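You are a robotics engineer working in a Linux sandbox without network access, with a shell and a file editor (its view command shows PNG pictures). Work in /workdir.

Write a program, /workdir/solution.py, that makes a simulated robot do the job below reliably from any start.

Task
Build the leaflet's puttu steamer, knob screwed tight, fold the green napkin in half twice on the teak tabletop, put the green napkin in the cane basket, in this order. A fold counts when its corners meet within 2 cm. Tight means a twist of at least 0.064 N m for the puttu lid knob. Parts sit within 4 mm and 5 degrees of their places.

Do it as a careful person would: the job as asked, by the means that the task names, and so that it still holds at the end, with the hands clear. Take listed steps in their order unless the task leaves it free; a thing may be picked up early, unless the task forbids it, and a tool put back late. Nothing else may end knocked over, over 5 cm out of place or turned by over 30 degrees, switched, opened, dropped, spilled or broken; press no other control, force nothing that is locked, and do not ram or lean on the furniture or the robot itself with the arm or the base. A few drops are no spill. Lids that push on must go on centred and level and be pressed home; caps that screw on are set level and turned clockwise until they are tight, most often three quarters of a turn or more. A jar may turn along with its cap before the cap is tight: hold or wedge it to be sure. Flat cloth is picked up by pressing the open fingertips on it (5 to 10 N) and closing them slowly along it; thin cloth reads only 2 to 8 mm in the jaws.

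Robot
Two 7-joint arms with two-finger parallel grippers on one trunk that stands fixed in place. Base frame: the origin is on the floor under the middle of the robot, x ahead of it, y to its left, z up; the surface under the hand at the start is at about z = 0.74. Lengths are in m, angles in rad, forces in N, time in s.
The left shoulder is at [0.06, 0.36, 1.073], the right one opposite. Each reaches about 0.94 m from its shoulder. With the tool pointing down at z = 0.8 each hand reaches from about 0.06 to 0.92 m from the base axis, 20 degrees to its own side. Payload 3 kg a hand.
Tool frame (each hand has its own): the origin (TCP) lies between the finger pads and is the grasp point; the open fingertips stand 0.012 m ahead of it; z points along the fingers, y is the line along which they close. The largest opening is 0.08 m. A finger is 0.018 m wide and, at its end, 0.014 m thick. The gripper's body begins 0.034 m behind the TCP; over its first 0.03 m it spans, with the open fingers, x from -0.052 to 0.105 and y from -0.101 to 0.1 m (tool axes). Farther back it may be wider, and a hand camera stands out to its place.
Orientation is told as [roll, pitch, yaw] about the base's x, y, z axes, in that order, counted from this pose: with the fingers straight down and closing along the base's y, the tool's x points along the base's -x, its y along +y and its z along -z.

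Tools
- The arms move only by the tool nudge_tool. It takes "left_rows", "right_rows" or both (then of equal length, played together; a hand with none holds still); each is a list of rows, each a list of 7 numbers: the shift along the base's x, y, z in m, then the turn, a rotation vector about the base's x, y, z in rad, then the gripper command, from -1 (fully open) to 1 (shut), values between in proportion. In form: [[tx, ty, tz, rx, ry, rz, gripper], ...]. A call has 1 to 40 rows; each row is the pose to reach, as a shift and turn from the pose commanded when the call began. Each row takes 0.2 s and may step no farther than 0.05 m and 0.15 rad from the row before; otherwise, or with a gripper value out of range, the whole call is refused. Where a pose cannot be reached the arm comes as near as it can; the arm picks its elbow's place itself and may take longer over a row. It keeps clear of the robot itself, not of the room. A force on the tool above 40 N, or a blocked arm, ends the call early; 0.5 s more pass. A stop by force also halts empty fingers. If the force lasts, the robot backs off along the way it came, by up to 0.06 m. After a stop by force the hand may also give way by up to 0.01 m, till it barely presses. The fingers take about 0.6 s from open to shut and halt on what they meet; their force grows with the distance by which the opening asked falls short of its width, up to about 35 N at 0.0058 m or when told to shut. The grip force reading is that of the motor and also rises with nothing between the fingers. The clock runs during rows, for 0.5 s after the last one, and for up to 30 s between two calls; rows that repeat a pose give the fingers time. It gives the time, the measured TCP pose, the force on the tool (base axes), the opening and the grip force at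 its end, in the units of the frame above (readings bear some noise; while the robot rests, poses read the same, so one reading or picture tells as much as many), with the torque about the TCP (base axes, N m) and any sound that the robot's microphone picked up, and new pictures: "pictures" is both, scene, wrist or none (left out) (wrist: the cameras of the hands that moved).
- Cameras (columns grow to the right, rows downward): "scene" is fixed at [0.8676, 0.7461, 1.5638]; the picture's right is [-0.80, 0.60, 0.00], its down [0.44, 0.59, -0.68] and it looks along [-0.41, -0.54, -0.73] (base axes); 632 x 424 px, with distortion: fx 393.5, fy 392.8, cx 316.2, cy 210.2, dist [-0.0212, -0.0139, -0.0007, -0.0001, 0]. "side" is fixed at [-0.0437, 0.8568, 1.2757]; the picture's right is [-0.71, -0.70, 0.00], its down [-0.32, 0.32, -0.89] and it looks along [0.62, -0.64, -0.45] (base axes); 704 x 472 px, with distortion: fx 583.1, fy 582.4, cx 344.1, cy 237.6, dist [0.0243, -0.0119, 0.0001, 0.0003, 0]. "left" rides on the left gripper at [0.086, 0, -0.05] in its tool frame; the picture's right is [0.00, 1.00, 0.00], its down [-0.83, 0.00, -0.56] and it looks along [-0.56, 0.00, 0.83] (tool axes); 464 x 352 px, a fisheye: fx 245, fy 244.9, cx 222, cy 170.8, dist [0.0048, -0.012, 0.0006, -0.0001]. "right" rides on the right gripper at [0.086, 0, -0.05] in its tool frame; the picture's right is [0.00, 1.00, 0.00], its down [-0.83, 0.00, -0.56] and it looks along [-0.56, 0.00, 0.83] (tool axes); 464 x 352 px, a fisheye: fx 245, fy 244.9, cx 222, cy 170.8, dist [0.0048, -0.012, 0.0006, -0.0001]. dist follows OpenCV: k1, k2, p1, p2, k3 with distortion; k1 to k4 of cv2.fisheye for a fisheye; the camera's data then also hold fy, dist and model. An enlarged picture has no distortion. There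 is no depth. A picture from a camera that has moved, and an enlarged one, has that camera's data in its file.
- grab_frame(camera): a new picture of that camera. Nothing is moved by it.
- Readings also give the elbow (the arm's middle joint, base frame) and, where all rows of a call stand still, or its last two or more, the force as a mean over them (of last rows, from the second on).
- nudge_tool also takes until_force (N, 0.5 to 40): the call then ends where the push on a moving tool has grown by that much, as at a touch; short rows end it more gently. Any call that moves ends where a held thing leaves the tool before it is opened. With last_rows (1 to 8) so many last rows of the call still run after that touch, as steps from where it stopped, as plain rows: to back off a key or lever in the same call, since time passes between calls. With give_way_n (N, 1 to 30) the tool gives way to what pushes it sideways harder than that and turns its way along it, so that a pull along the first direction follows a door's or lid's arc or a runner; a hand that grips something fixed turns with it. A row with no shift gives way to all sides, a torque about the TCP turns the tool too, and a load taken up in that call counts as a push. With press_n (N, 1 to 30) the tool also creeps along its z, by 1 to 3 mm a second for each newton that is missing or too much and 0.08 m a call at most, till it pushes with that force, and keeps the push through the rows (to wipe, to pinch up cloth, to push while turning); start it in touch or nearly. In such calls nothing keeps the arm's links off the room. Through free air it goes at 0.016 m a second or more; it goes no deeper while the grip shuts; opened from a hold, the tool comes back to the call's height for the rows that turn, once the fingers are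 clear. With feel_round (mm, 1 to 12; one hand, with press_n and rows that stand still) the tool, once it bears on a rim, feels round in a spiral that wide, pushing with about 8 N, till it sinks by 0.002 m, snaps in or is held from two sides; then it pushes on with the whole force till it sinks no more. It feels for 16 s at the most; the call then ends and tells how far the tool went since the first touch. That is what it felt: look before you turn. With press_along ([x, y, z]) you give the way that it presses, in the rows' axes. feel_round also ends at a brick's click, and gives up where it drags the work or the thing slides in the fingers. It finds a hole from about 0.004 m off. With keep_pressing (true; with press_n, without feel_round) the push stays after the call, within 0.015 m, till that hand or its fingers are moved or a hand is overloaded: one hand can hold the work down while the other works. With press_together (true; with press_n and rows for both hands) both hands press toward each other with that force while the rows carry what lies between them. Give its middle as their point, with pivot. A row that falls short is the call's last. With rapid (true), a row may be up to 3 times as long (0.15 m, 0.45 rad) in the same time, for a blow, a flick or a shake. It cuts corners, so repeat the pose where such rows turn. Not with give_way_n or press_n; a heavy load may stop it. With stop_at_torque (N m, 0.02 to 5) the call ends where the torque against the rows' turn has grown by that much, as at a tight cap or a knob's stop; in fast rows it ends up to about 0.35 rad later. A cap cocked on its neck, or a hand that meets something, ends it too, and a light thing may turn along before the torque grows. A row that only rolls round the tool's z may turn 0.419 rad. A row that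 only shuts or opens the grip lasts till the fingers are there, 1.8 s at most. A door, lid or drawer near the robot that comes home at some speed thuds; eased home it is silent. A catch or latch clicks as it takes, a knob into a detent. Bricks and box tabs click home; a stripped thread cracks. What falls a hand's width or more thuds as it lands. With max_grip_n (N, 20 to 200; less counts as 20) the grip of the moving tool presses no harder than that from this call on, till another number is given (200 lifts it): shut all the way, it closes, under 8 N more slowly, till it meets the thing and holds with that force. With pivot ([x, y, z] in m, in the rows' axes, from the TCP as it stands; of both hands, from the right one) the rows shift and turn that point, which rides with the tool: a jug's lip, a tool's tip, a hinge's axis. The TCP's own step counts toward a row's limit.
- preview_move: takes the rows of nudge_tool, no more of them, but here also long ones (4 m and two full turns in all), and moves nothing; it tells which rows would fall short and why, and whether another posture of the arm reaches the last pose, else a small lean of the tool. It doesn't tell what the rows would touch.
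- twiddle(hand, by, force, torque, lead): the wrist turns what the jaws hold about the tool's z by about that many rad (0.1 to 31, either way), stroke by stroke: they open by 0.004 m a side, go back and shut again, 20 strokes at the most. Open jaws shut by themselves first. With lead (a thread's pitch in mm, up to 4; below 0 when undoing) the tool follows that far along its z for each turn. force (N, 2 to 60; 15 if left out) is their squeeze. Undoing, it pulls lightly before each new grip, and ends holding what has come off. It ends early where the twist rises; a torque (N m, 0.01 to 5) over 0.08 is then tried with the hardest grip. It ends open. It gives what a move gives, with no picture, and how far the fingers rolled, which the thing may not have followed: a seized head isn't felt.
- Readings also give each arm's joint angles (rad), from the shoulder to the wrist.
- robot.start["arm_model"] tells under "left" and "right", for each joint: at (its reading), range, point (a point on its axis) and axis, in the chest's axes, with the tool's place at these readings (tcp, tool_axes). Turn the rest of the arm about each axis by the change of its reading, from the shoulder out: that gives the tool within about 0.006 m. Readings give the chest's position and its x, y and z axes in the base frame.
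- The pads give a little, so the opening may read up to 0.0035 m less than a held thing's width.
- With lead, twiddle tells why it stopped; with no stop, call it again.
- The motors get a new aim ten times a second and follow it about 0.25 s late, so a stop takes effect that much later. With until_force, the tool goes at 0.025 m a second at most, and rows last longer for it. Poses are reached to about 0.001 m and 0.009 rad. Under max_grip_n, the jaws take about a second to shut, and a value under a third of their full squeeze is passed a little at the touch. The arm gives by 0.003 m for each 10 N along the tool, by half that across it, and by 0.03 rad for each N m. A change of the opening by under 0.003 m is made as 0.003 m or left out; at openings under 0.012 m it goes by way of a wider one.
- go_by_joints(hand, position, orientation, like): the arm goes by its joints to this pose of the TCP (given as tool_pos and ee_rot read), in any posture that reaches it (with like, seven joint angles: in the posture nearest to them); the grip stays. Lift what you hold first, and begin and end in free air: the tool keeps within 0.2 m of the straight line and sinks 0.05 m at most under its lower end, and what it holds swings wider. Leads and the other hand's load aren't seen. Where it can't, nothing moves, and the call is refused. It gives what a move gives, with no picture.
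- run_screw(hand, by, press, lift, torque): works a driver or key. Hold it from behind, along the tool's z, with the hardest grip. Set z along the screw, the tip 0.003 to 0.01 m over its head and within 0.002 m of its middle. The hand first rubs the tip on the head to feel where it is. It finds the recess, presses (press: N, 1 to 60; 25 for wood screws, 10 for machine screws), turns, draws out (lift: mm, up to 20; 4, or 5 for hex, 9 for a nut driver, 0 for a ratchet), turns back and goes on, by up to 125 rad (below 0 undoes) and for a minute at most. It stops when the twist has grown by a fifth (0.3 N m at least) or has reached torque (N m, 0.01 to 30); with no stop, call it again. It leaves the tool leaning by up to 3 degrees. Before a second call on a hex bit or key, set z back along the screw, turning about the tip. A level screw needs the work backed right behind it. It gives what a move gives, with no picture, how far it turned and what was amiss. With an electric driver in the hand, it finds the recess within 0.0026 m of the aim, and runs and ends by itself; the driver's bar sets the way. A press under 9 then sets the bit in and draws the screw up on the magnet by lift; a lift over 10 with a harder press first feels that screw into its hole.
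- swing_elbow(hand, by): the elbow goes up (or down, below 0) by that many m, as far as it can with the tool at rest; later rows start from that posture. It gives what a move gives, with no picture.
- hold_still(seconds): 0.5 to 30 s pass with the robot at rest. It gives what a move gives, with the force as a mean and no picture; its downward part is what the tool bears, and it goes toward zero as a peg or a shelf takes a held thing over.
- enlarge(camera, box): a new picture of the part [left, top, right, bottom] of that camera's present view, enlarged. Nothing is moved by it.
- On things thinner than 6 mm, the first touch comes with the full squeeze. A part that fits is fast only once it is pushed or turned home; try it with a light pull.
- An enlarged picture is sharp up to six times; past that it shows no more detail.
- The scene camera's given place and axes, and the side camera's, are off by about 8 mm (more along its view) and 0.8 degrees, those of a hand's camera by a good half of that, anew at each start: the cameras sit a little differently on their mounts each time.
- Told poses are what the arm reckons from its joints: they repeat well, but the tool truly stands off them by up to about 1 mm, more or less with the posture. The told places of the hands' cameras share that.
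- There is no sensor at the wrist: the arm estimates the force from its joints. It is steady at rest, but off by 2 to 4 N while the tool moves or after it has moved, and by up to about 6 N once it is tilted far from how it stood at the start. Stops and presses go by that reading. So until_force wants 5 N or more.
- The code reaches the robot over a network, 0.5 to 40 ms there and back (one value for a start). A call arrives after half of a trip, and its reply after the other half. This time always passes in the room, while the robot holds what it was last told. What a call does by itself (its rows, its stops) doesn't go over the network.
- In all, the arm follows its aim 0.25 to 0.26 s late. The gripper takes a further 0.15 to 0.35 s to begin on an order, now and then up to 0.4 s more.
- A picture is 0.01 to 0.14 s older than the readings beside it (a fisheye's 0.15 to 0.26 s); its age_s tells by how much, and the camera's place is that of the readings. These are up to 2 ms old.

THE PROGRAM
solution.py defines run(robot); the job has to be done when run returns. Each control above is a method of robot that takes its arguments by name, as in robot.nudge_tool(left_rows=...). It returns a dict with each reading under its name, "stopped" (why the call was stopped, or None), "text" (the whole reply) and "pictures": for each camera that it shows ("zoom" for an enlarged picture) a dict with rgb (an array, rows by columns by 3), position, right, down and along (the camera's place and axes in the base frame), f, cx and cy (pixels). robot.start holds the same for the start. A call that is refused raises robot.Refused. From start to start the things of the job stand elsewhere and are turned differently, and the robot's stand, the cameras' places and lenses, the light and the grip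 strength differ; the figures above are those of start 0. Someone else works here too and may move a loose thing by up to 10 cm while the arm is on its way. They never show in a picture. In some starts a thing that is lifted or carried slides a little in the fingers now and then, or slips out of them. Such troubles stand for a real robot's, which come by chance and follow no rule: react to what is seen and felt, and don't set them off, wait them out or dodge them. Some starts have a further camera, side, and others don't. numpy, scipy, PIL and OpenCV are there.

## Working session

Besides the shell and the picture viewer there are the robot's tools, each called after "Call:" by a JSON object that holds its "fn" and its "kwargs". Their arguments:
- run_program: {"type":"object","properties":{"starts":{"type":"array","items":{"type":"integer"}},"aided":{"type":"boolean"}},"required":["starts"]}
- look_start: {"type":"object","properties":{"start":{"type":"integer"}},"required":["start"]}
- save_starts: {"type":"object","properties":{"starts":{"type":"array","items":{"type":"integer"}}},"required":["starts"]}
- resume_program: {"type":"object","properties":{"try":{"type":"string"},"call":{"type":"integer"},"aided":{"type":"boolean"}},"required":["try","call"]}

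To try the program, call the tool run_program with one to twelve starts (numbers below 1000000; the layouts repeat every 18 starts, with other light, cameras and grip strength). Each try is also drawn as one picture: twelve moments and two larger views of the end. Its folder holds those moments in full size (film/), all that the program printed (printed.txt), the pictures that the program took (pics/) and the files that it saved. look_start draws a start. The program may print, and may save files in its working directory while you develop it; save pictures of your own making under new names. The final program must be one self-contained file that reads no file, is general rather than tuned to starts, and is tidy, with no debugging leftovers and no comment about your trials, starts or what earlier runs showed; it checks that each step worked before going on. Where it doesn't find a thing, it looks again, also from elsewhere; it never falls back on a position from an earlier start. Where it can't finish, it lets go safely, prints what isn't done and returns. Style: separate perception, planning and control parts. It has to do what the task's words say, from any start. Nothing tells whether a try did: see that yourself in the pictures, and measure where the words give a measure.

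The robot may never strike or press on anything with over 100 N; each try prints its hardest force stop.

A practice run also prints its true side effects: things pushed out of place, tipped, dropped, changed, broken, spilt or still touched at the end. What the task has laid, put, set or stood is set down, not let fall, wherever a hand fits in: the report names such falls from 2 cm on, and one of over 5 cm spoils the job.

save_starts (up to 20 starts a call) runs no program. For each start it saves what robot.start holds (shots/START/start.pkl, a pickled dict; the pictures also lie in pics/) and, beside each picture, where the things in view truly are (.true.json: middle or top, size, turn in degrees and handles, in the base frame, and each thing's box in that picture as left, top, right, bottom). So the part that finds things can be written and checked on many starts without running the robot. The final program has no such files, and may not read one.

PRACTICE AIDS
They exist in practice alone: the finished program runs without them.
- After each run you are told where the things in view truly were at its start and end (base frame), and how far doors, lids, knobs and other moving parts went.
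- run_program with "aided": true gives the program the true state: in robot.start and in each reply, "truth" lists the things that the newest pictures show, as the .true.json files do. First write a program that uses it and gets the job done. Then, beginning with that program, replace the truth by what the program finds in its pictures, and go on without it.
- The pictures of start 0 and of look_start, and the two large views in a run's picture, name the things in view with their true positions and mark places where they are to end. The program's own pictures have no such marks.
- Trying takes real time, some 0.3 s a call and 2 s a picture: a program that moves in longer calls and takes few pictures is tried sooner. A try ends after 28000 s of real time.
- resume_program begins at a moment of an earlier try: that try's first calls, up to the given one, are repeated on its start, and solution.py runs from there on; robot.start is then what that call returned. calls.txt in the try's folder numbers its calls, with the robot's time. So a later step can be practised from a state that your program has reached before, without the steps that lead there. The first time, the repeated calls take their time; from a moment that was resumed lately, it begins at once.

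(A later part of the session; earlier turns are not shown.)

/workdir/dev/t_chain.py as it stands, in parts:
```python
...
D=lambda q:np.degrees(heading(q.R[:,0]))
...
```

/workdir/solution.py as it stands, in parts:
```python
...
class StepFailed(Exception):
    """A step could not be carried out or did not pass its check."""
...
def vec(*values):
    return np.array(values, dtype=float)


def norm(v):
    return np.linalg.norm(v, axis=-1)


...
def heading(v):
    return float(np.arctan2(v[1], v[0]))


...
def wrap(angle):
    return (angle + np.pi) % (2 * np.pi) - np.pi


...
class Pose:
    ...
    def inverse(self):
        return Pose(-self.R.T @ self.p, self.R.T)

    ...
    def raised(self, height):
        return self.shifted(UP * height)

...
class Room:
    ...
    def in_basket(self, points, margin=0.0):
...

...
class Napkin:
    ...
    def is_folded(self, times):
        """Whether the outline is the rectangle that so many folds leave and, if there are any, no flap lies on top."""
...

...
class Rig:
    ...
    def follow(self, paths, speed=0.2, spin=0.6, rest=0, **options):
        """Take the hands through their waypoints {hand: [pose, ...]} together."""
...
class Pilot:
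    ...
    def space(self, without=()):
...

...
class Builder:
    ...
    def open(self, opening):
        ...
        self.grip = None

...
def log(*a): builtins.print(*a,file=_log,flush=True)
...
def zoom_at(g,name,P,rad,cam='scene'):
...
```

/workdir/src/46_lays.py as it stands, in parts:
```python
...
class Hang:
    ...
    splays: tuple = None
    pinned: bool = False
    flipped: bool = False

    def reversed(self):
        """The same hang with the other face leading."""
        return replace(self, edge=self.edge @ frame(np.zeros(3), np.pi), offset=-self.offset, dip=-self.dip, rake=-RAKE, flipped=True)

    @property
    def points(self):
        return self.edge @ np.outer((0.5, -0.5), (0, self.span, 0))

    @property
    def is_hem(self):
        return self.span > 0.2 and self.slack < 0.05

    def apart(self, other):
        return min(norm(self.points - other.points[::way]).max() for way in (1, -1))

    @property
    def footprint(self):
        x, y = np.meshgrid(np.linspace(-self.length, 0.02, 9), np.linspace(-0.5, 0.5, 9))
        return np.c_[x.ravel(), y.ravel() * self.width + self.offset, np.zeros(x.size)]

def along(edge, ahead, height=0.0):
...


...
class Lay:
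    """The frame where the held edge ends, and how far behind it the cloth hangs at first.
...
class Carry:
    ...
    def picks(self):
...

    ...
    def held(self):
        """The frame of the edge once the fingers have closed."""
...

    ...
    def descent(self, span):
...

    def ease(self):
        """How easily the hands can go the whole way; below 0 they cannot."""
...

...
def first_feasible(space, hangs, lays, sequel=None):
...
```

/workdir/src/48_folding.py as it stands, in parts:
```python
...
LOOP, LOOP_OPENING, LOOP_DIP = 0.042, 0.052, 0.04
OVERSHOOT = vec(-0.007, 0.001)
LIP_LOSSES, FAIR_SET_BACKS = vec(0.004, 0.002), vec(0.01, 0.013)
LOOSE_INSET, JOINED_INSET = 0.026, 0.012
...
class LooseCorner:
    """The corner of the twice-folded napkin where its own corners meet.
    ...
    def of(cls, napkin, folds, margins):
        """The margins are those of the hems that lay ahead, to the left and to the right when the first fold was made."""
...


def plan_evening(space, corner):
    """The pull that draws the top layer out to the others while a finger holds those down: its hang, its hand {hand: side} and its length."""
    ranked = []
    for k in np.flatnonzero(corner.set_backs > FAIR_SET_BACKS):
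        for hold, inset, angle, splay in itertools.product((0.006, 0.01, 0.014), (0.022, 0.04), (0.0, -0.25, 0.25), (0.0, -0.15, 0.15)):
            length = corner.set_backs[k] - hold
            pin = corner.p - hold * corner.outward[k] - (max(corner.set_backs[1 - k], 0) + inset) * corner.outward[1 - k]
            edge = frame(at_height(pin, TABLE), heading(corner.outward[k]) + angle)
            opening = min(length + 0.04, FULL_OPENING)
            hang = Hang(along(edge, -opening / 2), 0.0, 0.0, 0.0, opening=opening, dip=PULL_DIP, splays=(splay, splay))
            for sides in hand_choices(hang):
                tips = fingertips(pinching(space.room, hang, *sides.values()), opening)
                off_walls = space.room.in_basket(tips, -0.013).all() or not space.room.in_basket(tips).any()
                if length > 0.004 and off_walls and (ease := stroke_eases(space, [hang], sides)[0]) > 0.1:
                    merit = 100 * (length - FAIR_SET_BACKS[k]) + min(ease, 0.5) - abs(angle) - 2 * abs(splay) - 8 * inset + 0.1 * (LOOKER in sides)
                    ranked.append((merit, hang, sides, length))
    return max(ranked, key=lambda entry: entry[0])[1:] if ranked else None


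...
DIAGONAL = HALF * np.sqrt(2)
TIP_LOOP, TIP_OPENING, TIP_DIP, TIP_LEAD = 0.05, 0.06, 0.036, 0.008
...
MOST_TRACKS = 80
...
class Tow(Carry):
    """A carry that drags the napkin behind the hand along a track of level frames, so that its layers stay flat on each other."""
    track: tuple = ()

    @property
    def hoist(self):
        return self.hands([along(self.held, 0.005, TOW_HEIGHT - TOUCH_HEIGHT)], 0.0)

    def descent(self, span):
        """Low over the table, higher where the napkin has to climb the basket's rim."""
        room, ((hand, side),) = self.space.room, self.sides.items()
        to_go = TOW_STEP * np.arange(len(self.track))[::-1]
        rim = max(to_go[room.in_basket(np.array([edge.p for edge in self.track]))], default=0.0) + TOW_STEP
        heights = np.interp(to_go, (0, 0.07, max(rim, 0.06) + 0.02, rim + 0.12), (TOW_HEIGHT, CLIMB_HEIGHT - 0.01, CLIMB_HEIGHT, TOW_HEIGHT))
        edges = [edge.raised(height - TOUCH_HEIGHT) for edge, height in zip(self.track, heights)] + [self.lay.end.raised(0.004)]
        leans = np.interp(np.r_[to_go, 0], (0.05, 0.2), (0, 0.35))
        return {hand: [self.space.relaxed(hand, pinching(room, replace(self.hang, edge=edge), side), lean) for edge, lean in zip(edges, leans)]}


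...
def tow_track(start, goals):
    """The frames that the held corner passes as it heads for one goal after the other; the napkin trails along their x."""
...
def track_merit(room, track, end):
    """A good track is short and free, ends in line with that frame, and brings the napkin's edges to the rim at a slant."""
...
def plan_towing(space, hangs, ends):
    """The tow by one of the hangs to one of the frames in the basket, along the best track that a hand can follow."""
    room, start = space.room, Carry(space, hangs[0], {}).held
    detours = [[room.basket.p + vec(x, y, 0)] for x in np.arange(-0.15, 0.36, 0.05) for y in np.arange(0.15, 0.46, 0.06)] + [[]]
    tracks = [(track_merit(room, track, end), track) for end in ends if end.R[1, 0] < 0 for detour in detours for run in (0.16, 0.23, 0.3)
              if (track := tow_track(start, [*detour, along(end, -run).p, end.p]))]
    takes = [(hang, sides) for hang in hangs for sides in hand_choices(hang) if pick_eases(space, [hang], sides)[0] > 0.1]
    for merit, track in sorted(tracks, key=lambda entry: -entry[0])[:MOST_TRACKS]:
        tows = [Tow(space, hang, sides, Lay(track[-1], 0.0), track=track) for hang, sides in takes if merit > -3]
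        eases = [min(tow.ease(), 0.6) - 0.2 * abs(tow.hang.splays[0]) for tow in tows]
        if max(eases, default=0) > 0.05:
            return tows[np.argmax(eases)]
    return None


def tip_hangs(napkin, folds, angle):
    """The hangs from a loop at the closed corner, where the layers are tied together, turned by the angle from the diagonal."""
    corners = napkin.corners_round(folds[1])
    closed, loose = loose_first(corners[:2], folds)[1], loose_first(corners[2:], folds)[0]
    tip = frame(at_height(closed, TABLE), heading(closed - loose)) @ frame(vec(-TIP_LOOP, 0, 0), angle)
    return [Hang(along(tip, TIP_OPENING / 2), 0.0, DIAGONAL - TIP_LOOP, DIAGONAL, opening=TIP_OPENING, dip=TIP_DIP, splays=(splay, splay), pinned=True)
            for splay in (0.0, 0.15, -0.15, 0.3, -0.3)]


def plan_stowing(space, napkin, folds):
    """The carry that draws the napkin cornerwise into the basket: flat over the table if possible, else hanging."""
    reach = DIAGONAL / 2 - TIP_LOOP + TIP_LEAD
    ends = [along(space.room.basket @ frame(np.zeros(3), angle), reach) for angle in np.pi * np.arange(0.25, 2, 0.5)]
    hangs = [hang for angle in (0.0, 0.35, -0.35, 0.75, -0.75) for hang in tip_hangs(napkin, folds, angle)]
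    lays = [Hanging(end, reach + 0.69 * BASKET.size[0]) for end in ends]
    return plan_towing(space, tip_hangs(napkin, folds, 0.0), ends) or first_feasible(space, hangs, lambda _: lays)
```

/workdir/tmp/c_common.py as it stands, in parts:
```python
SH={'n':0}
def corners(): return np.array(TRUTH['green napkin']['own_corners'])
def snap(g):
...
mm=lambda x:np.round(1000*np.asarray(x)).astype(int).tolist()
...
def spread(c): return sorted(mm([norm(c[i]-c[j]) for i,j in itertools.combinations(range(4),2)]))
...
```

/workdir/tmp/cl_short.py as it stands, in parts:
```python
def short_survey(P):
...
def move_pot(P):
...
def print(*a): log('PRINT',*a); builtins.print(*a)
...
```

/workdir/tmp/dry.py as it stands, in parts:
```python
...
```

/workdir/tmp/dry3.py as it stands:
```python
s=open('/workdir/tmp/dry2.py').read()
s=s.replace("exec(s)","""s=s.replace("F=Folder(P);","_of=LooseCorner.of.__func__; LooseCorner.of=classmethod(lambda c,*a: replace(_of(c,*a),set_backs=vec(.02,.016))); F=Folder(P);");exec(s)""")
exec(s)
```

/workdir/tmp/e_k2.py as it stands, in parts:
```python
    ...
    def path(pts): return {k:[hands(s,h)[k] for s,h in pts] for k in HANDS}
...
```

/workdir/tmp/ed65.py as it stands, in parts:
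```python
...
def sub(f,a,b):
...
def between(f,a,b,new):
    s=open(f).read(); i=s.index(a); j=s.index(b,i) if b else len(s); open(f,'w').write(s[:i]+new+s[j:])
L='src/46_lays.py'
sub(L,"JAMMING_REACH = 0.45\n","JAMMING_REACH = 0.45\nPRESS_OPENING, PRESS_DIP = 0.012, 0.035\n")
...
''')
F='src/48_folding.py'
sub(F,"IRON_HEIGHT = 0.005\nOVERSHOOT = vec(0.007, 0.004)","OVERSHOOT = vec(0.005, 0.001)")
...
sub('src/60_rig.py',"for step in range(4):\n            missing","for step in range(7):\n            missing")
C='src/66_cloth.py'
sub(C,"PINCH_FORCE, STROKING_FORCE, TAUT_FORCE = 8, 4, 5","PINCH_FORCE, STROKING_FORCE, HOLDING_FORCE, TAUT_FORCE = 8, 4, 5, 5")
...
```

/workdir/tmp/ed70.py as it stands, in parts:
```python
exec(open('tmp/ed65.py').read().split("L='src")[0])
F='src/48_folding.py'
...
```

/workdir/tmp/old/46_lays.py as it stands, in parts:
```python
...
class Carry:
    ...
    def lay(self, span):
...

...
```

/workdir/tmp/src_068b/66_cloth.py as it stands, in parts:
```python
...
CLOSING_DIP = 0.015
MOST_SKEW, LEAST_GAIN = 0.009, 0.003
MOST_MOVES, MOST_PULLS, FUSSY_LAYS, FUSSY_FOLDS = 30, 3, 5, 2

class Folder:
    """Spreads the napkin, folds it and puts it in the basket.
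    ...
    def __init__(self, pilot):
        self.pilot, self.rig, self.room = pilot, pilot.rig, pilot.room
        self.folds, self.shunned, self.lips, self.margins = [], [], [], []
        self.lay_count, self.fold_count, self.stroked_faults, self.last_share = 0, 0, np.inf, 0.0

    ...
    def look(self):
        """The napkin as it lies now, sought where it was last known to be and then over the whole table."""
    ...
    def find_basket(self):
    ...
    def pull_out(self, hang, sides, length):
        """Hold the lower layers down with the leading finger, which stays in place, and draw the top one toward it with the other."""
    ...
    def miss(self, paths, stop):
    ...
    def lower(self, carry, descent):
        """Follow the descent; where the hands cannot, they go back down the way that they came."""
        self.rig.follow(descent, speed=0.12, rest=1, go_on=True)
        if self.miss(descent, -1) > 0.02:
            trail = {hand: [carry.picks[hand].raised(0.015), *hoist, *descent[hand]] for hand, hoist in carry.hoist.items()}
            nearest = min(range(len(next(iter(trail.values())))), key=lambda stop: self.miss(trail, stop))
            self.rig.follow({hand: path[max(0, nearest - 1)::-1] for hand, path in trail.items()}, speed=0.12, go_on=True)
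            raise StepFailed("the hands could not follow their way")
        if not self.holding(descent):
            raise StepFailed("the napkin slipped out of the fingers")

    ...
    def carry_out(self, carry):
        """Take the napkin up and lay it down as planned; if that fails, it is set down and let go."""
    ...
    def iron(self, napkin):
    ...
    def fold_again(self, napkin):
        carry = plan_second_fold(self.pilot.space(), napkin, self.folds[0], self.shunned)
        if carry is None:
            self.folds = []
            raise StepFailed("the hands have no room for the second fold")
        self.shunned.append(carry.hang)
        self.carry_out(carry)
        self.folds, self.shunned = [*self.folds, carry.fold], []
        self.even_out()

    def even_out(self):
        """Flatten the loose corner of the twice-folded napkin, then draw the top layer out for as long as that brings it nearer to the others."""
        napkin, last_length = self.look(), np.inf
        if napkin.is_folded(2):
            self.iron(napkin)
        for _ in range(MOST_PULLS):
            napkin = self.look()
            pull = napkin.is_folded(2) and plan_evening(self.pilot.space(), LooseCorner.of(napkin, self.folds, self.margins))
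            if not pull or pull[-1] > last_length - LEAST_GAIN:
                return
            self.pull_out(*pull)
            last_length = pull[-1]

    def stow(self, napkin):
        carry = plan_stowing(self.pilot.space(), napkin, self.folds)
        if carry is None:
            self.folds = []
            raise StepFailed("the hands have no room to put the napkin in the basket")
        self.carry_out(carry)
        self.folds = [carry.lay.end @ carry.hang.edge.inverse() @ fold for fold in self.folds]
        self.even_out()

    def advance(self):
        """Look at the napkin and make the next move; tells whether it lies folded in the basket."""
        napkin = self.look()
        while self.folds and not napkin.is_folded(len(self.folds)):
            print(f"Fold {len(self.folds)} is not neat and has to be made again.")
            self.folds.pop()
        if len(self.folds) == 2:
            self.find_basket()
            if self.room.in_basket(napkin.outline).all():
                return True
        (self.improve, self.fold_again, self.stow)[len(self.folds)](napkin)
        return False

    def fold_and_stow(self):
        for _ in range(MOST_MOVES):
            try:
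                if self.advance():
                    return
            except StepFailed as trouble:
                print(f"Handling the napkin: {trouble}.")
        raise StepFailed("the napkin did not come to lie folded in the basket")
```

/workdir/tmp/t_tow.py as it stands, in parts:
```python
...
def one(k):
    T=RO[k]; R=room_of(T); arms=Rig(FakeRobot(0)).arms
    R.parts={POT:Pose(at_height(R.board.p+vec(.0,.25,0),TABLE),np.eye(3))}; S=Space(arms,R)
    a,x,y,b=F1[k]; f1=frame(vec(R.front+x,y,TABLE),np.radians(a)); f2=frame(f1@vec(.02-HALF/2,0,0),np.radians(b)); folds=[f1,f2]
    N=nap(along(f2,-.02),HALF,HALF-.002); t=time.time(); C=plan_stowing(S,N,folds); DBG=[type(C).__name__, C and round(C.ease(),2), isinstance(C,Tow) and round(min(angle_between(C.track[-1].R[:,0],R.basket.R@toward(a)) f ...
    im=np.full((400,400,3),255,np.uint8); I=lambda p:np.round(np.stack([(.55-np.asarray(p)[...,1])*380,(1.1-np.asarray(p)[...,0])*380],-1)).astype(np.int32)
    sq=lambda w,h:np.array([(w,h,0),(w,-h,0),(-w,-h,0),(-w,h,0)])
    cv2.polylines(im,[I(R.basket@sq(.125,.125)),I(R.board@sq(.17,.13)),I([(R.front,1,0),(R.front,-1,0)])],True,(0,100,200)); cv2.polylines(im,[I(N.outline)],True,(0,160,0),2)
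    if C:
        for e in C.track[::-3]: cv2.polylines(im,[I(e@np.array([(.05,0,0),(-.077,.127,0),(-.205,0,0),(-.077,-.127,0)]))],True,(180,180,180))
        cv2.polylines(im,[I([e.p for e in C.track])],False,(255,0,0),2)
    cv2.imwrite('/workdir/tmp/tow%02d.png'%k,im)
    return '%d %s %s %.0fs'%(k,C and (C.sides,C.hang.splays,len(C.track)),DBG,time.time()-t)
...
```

```bash
cd /workdir; cat > tmp/ed71.py <<'EOF'
exec(open('tmp/ed65.py').read().split("L='src")[0])
F='src/48_folding.py'; C='src/66_cloth.py'; L='src/46_lays.py'
sub(F,'OVERSHOOT = vec(-0.007, 0.001)','OVERSHOOT = vec(-0.004, 0.001)')
sub(F,'LIP_LOSSES, FAIR_SET_BACKS = vec(0.004, 0.002), vec(0.01, 0.013)','LIP_LOSSES = vec(0.004, 0.002)')
sub(F,'def plan_evening(space, corner):','def plan_evening(space, corner, fair):')
sub(F,'''its hang, its hand {hand: side} and its length."""
    ranked = []
    for k in np.flatnonzero(corner.set_backs > FAIR_SET_BACKS):''','''its hang, its hand {hand: side} and its length.

    There is none for set-backs under the fair ones.
    """
    ranked = []
    for k in np.flatnonzero(corner.set_backs > fair):''')
sub(F,'length - FAIR_SET_BACKS[k]','length - fair[k]')
sub(F,'''    track: tuple = ()

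''','''    track: tuple = ()

    @property
    def stations(self):
        return [self.held, *self.track]

''')
sub(L,'''    @property
    def hoist(self):
        """The paths from the pinches''','''    @property
    def stations(self):
        """The frames in which the edge may be left on the way."""
        return [self.held, self.lay.end]

    @property
    def hoist(self):
        """The paths from the pinches''')
between(F,'    for merit, track in sorted(tracks','def tip_hangs','''    best, best_merit = None, -3.0
    for merit, track in sorted(tracks, key=lambda entry: -entry[0])[:MOST_TRACKS]:
        for hang, sides in takes:
            tow, rating = Tow(space, hang, sides, Lay(track[-1], 0.0), track=track), merit - 0.5 * abs(hang.splays[0])
            if rating > best_merit and (ease := tow.ease()) > 0.05:
                rating -= 2 * max(0.4 - ease, 0)
                best, best_merit = (tow, rating) if rating > best_merit else (best, best_merit)
    return best


''')
sub(F,'def plan_stowing(space, napkin, folds):','def plan_stowing(space, napkin, folds, shunned):')
sub(F,'''    return plan_towing(space, tip_hangs(napkin, folds, 0.0), ends) or first_feasible(space, hangs, lambda _: lays)
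''','''    untried = [hang for hang in tip_hangs(napkin, folds, 0.0) if not any(hang.splays == old.splays and hang.apart(old) < 0.02 for old in shunned)]
    return (untried and plan_towing(space, untried, ends)) or first_feasible(space, hangs, lambda _: lays)


def folds_after(carry, napkin, folds):
    """The frames of the folds after a carry by the closed corner, however far it took the napkin."""
    last = min(carry.stations, key=lambda edge: norm(along(edge, TIP_LOOP - DIAGONAL / 2).p - napkin.middle))
    return [last @ carry.held.inverse() @ fold for fold in folds]
''')
sub(C,'''MOST_SKEW, LEAST_GAIN = 0.009, 0.003
MOST_MOVES, MOST_PULLS, FUSSY_LAYS, FUSSY_FOLDS = 30, 3, 5, 2''','''MOST_SKEW, MOST_SET_BACK, LEAST_GAIN = 0.009, 0.023, 0.003
FAIR_ON_TABLE, FAIR_IN_BASKET = vec(0.01, 0.013), vec(0.016, 0.016)
MOST_MOVES, MOST_PULLS = 36, 3
FUSSY_MOVES, FUSSY_LAYS, FUSSY_FOLDS = 22, 5, 2''')
sub(C,'''        self.lay_count, self.fold_count, self.stroked_faults, self.last_share = 0, 0, np.inf, 0.0''','''        self.move_count, self.lay_count, self.fold_count = 0, 0, 0
        self.stroked_faults, self.last_share = np.inf, 0.0''')
sub(C,'''        """Follow the descent; where the hands cannot, they go back down the way that they came."""
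        self.rig.follow(descent, speed=0.12, rest=1, go_on=True)
        if self.miss(descent, -1) > 0.02:
            trail = {hand: [carry.picks[hand].raised(0.015), *hoist, *descent[hand]] for hand, hoist in carry.hoist.items()}
            nearest = min(range(len(next(iter(trail.values())))), key=lambda stop: self.miss(trail, stop))
            self.rig.follow({hand: path[max(0, nearest - 1)::-1] for hand, path in trail.items()}, speed=0.12, go_on=True)
            raise''','''        """Follow the descent; where the hands cannot, they take hanging cloth back down the way that they came."""
        self.rig.follow(descent, speed=0.12, rest=1, go_on=True)
        if self.miss(descent, -1) > 0.02:
            if not isinstance(carry, Tow):
                trail = {hand: [carry.picks[hand].raised(0.015), *hoist, *descent[hand]] for hand, hoist in carry.hoist.items()}
                nearest = min(range(len(next(iter(trail.values())))), key=lambda stop: self.miss(trail, stop))
                self.rig.follow({hand: path[max(0, nearest - 1)::-1] for hand, path in trail.items()}, speed=0.12, go_on=True)
            raise''')
between(C,'        self.folds, self.shunned = [*self.folds, carry.fold], []','        raise StepFailed("the napkin did not come','''        self.folds, self.shunned = [*self.folds, carry.fold], []
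        napkin = self.look()
        if napkin.is_folded(2):
            self.iron(napkin)
            self.even_out(self.look(), FAIR_ON_TABLE)

    def even_out(self, napkin, fair):
        """Draw the top layer of the twice-folded napkin out for as long as that brings its corner nearer to the others."""
        last_length = np.inf
        for _ in range(MOST_PULLS):
            pull = napkin.is_folded(2) and plan_evening(self.pilot.space(), LooseCorner.of(napkin, self.folds, self.margins), fair)
            if not pull or pull[-1] > last_length - LEAST_GAIN:
                return
            self.pull_out(*pull)
            napkin, last_length = self.look(), pull[-1]

    def stow(self, napkin):
        carry = plan_stowing(self.pilot.space(), napkin, self.folds, self.shunned)
        if carry is None:
            self.folds, self.shunned = [], []
            raise StepFailed("the hands have no room to put the napkin in the basket")
        self.shunned.append(carry.hang)
        try:
            self.carry_out(carry)
        finally:
            napkin = self.look()
            self.folds = folds_after(carry, napkin, self.folds)
        self.even_out(napkin, FAIR_IN_BASKET)

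    def is_neat(self, napkin):
        """Whether the folds made so far hold; the loose corners are measured for as long as there are moves enough to begin again."""
        if not napkin.is_folded(len(self.folds)):
            return False
        if len(self.folds) < 2 or self.move_count > FUSSY_MOVES:
            return True
        return norm(LooseCorner.of(napkin, self.folds, self.margins).set_backs) < MOST_SET_BACK

    def advance(self):
        """Look at the napkin and make the next move; tells whether it lies folded in the basket."""
        napkin = self.look()
        while self.folds and not self.is_neat(napkin):
            print(f"Fold {len(self.folds)} is not neat and has to be made again.")
            self.folds.pop()
        if len(self.folds) == 2:
            self.find_basket()
            if self.room.in_basket(napkin.outline).all():
                return True
        (self.improve, self.fold_again, self.stow)[len(self.folds)](napkin)
        return False

    def fold_and_stow(self):
        while self.move_count < MOST_MOVES + 3 * len(self.folds):
            self.move_count += 1
            try:
                if self.advance():
                    return
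            except StepFailed as trouble:
                print(f"Handling the napkin: {trouble}.")
''')
EOF
python tmp/ed71.py; sed -i 's/plan_stowing(S,N,folds)/plan_stowing(S,N,folds,[])/' tmp/t_tow.py dev/t_chain4.py
cat > tmp/e_c6.py <<'EOF'
KEEP=[False]
def seed(P): return int(os.getcwd().split('start')[-1])
def st(F,tag,fr):
    c=snap(F.rig); q=fr.inverse()@c
    log(tag,*['(%d,%d,%d)'%tuple(mm(x)) for x in q],'d',spread(c)[-1],'#%d'%F.rig.ncall)
_low=Folder.lower
def low2(F,C,D):
    if not isinstance(C,Tow): return _low(F,C,D)
    (h,path),=D.items(); n=len(path); log('  tow',n,'ease %.2f'%C.ease(),'turn %.0f'%np.degrees(sum(abs(wrap(heading(a.R[:,0])-heading(b.R[:,0]))) for a,b in itertools.pairwise(C.stations))))
    st(F,'  pinched',along(C.held,-C.hang.length))
    for a,b in itertools.pairwise([0,max(n-14,1),n-7]):
        F.rig.follow({h:path[a:b]},speed=.12,go_on=True); e=C.track[b-1]
        st(F,'  at %d'%b,along(e,-C.hang.length)); zoom_at(F.rig,SH['name']+'_t%02d'%b,along(e,-.08).p,.2)
    _low(F,C,{h:path[n-7:]}); st(F,'  down',along(C.lay.end,-C.hang.length))
Folder.lower=low2
@guarded
def run(P):
    short_survey(P); move_pot(P); F=Folder(P)
    for i in range(24):
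        F.move_count+=1
        if time.time()-T0>(1650 if not F.folds else 2500): break
        try:
            if F.advance(): log('STOWED',spread(corners())); return
        except StepFailed as e: print(e)
    F.look()
EOF
cat tmp/cl_short.py tmp/c_common.py tmp/e_c6.py | dev/exp.sh; python dev/lint.py solution.py | grep UNDEF; time python tmp/t_tow.py 0 5 6 7 11 14
```

```text
UNDEFINED SAVED in restore 3170
0 ({'right': -1}, (0.0, 0.0), 40) ['Tow', np.float64(0.67), 0.05] 1s
5 ({'right': 1}, (0.15, 0.15), 26) ['Tow', np.float64(0.19), 0.06] 4s
6 ({'right': -1}, (0.0, 0.0), 40) ['Tow', np.float64(1.0), 0.09] 2s
7 ({'left': -1}, (0.0, 0.0), 22) ['Tow', np.float64(1.0), 0.26] 1s
11 ({'left': 1}, (0.0, 0.0), 38) ['Tow', np.float64(0.74), 0.07] 2s
14 ({'right': 1}, (0.15, 0.15), 30) ['Tow', np.float64(0.56), 0.18] 24s
real	0m28.721s
user	0m34.634s
sys	0m0.190s
```

```bash
cd /workdir; cat > tmp/ed72.py <<'EOF'
exec(open('tmp/ed65.py').read().split("L='src")[0])
F='src/48_folding.py'
between(F,'    tracks = [(track_merit','    takes = ','''    tracks = [(track_merit(room, track, end), track) for end in ends if end.R[1, 0] < 0
              for way in [[], *([*detour, along(end, -run).p] for detour in detours for run in (0.16, 0.23, 0.3))]
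              if (track := tow_track(start, [*way, end.p]))]
''')
EOF
python tmp/ed72.py; python tmp/t_tow.py 0 7 4 15; cat tmp/cl_short.py tmp/c_common.py tmp/e_c6.py | dev/exp.sh; python dev/lint.py solution.py | grep UNDEF; rm -rf tmp/src_071; cp -r src tmp/src_071; python tmp/dry2.py 064_start204 6 7 7 7 8 9 10 11 11 11 11 2>&1 | tail -5; tail -12 tmp/dry/log.txt | cut -c1-160
```

```text
0 ({'right': -1}, (0.0, 0.0), 40) ['Tow', np.float64(0.67), 0.05] 1s
7 ({'left': -1}, (0.0, 0.0), 22) ['Tow', np.float64(1.0), 0.26] 1s
4 ({'left': 1}, (0.0, 0.0), 23) ['Tow', np.float64(0.67), 0.11] 1s
15 ({'left': 1}, (0.0, 0.0), 26) ['Tow', np.float64(1.0), 0.05] 1s
UNDEFINED SAVED in restore 3171
  File "<string>", line 13, in <module>
  File "<string>", line 3076, in advance
  File "<string>", line 3012, in improve
  File "<string>", line 1805, in plan_spreading
TypeError: tip_hangs() missing 2 required positional arguments: 'folds' and 'angle'
  #38 t=47.9 go_by_joints 
  #39 t=48.9 hold_still 
  #40 t=48.9 enlarge 
  #41 t=48.9 enlarge 
LOOK n02 0.47 f0 0 [355, 181] d [2, 29, 333, 335, 349, 350] z [2, 0, 1, 26] #41 t49 real 9
  skew 44
PRINT the corners of the first fold do not meet
  #42 t=49.6 nudge_tool 
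  #43 t=50.6 hold_still 
  #44 t=50.6 enlarge 
  #45 t=50.6 enlarge 
LOOK n03 0.47 f0 0 [355, 181] d [2, 29, 333, 335, 349, 350] z [2, 0, 1, 26] #45 t51 real 9
```

```bash
cd /workdir; sed -i 's/tip_hangs/closed_corner_hangs/g' src/48_folding.py; cat src/*.py | grep -E "^(def|class) " | sed 's/[(:].*//' | awk '{print $2}' | sort | uniq -d; cat src/*.py | grep -E "^[A-Z_, ]+ = " | sed 's/ = .*//' | tr ',' '\n' | tr -d ' ' | sort | uniq -d; cat tmp/cl_short.py tmp/c_common.py tmp/e_c6.py | dev/exp.sh; rm -rf tmp/src_071; cp -r src tmp/src_071; cat tmp/dry2.py | head -40
```

```text
R
s=open('/workdir/tmp/dry.py').read()
import sys
s=s.replace("['046_start145/n0%d'%i for i in (1,2,3,4,5,6)]","['%s/n%02d'%(sys.argv[1],int(i)) for i in sys.argv[2:]]").replace("range(6)","range(4)").replace("F=Folder(P);","F=Folder(P); F.lay_count=6; F.stroked_faults=0;")
s=s.replace("vars(P.room).update(vars(room_of(TRUTH)))","vars(P.room).update(vars(room_of(pickle.load(open('/workdir/tmp/rooms.pkl','rb'))[int(sys.argv[1].split('start')[1])%18])))")
exec(s)
```

```bash
cd /workdir; sed 's/F.lay_count=6; /F.lay_count=6; globals().update(MOST_SKEW=1,MOST_SET_BACK=1); /' tmp/dry2.py > tmp/dry3.py; timeout 100 python tmp/dry3.py 064_start204 6 7 7 8 9 10 11 11 11 11 11 11 2>&1 | tail -5; grep -v "  #" tmp/dry/log.txt | cut -c1-140 | tail -32
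```

```text
False
False
True
True
LOOK n01 0.91 f0 1 [355, 353] sheet 0:s8/d13/z14 1:s5/d4/z0 2:s5/d1/z0 3:s13/d21/z11 hems [2, 5, 14, 3] #5 t6 real 0
 PLAN fold span 0.315 85>90 [220, 136] run 0.27  lr
  pinch [0.002, 0.002] z [-16.0, -16.0] #20
LOOK n02 0.47 f0 0 [355, 181] d [2, 29, 333, 335, 349, 350] z [2, 0, 1, 26] #41 t49 real 9
  skew 44
 IRON
  press l 9 [8] [[0.0, 0.0]] [-0.035]
  press l 9 [8] [[0.0, 0.0]] [-0.035]
PRINT False
LOOK n03 0.47 f1 1 [355, 181] d [2, 29, 333, 335, 349, 350] z [2, 0, 1, 26] #79 t88 real 13
 PLAN turn span 0.140 -7>-11 [122, 54] run 0.00 (0.0, 0.15) lr
  pinch [0.002, 0.002] z [-18.0, -18.0] 9 [-4, -3] [[0.0, 0.0], [0.0, 0.0]] [-0.04, 0.04] #94
  covered 0.05
  covered 0.00
  held [0.002, 0.002] [0.002, 0.002]
  press lr 9 [8, 9] [[0.0, 0.0], [0.0, 0.0]] [-0.035, 0.035]
  press lr 9 [8, 9] [[0.0, 0.0], [0.0, 0.0]] [-0.035, 0.035]
LOOK n04 0.24 f2 1 [185, 182] d [16, 25, 30, 35, 37, 50] z [0, 20, 20, 21] #134 t146 real 15
   back [19, 43] true 0(13,24,0) 1(59,22,20) 2(35,4,20) 3(23,15,21) xy 46 3d 50
 IRON
  press l 9 [8] [[0.0, 0.0]] [-0.035]
LOOK n05 0.24 f2 1 [187, 180] d [10, 12, 20, 31, 39, 43] z [-22, 7, 4, 2] #155 t167 real 18
   back [8, -1] true 0(21,29,-22) 1(10,-1,7) 2(3,6,4) 3(6,17,2) xy 32 3d 43
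PRINT False
LOOK n06 0.25 f2 1 [186, 183] d [8, 10, 16, 28, 37, 38] z [5, 14, 13, 11] #159 t170 real 18
   back [11, 3] true 0(39,-2,0) 1(12,3,9) 2(4,9,8) 3(7,17,6) xy 38 3d 38
PRINT True
LOOK n07 0.25 f2 1 [186, 182] d [7, 10, 15, 30, 38, 38] z [5, 12, 11, 9] #166 t174 real 19
   back [10, 3] true 0(39,-1,0) 1(10,3,7) 2(3,10,6) 3(5,17,4) xy 38 3d 38
PRINT True
```

```bash
cd /workdir; timeout 100 python tmp/dry3.py 064_start204 6 7 7 8 8 8 8 11 11 11 11 11 11 2>&1 | tail -5; grep -v "  #" tmp/dry/log.txt | cut -c1-120 | tail -22
```

```text
False
False
False
True
LOOK n06 0.24 f2 1 [185, 182] d [16, 25, 30, 35, 37, 50] z [0, 20, 20, 21] #176 t188 real 25
   back [19, 43] true 0(13,24,0) 1(59,22,20) 2(35,4,20) 3(23,15,21) xy 46 3d 50
PRINT False
LOOK n07 0.24 f2 1 [185, 182] d [16, 25, 30, 35, 37, 50] z [0, 20, 20, 21] #180 t190 real 33
   back [19, 43] true 0(13,24,0) 1(59,22,20) 2(35,4,20) 3(23,15,21) xy 46 3d 50
 PLAN stow span 0.000 22>-136 [131, -362] run 0.00 (-0.3, -0.3) l
  pinch [0.002] z [-18.0] 9 [-2] [[0.0, 0.0]] [-0.036] #196
  tow 41 ease 0.33 turn 158
  pinched (26,9,1) (59,-24,21) (29,-20,21) (27,-4,22) d 50 #198
  at 27 (229,-411,1) (225,-366,21) (246,-387,21) (237,-400,22) d 50 #201
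  at 34 (177,-356,1) (161,-314,21) (187,-329,21) (182,-344,22) d 50 #204
  held [0.002] [0.002]
  down (46,-355,1) (28,-313,21) (55,-328,21) (50,-343,22) d 50 #208
LOOK n08 0.25 f2 1 [186, 182] d [7, 10, 15, 30, 38, 38] z [5, 12, 11, 9] #215 t229 real 36
   back [10, 3] true 0(39,-1,0) 1(10,3,7) 2(3,10,6) 3(5,17,4) xy 38 3d 38
 PULL left 26 dir 9 dip 0.022 0.0 9 [13] [[0.0, 0.0]] [-0.022]
LOOK n09 0.25 f2 1 [186, 182] d [7, 10, 15, 30, 38, 38] z [5, 12, 11, 9] #235 t249 real 40
   back [32, 12] true 0(145,180,0) 1(174,177,7) 2(181,170,6) 3(179,163,4) xy 38 3d 38
PRINT False
LOOK n10 0.25 f2 1 [186, 182] d [7, 10, 15, 30, 38, 38] z [5, 12, 11, 9] #239 t251 real 44
   back [32, 12] true 0(145,180,0) 1(174,177,7) 2(181,170,6) 3(179,163,4) xy 38 3d 38
PRINT True
```

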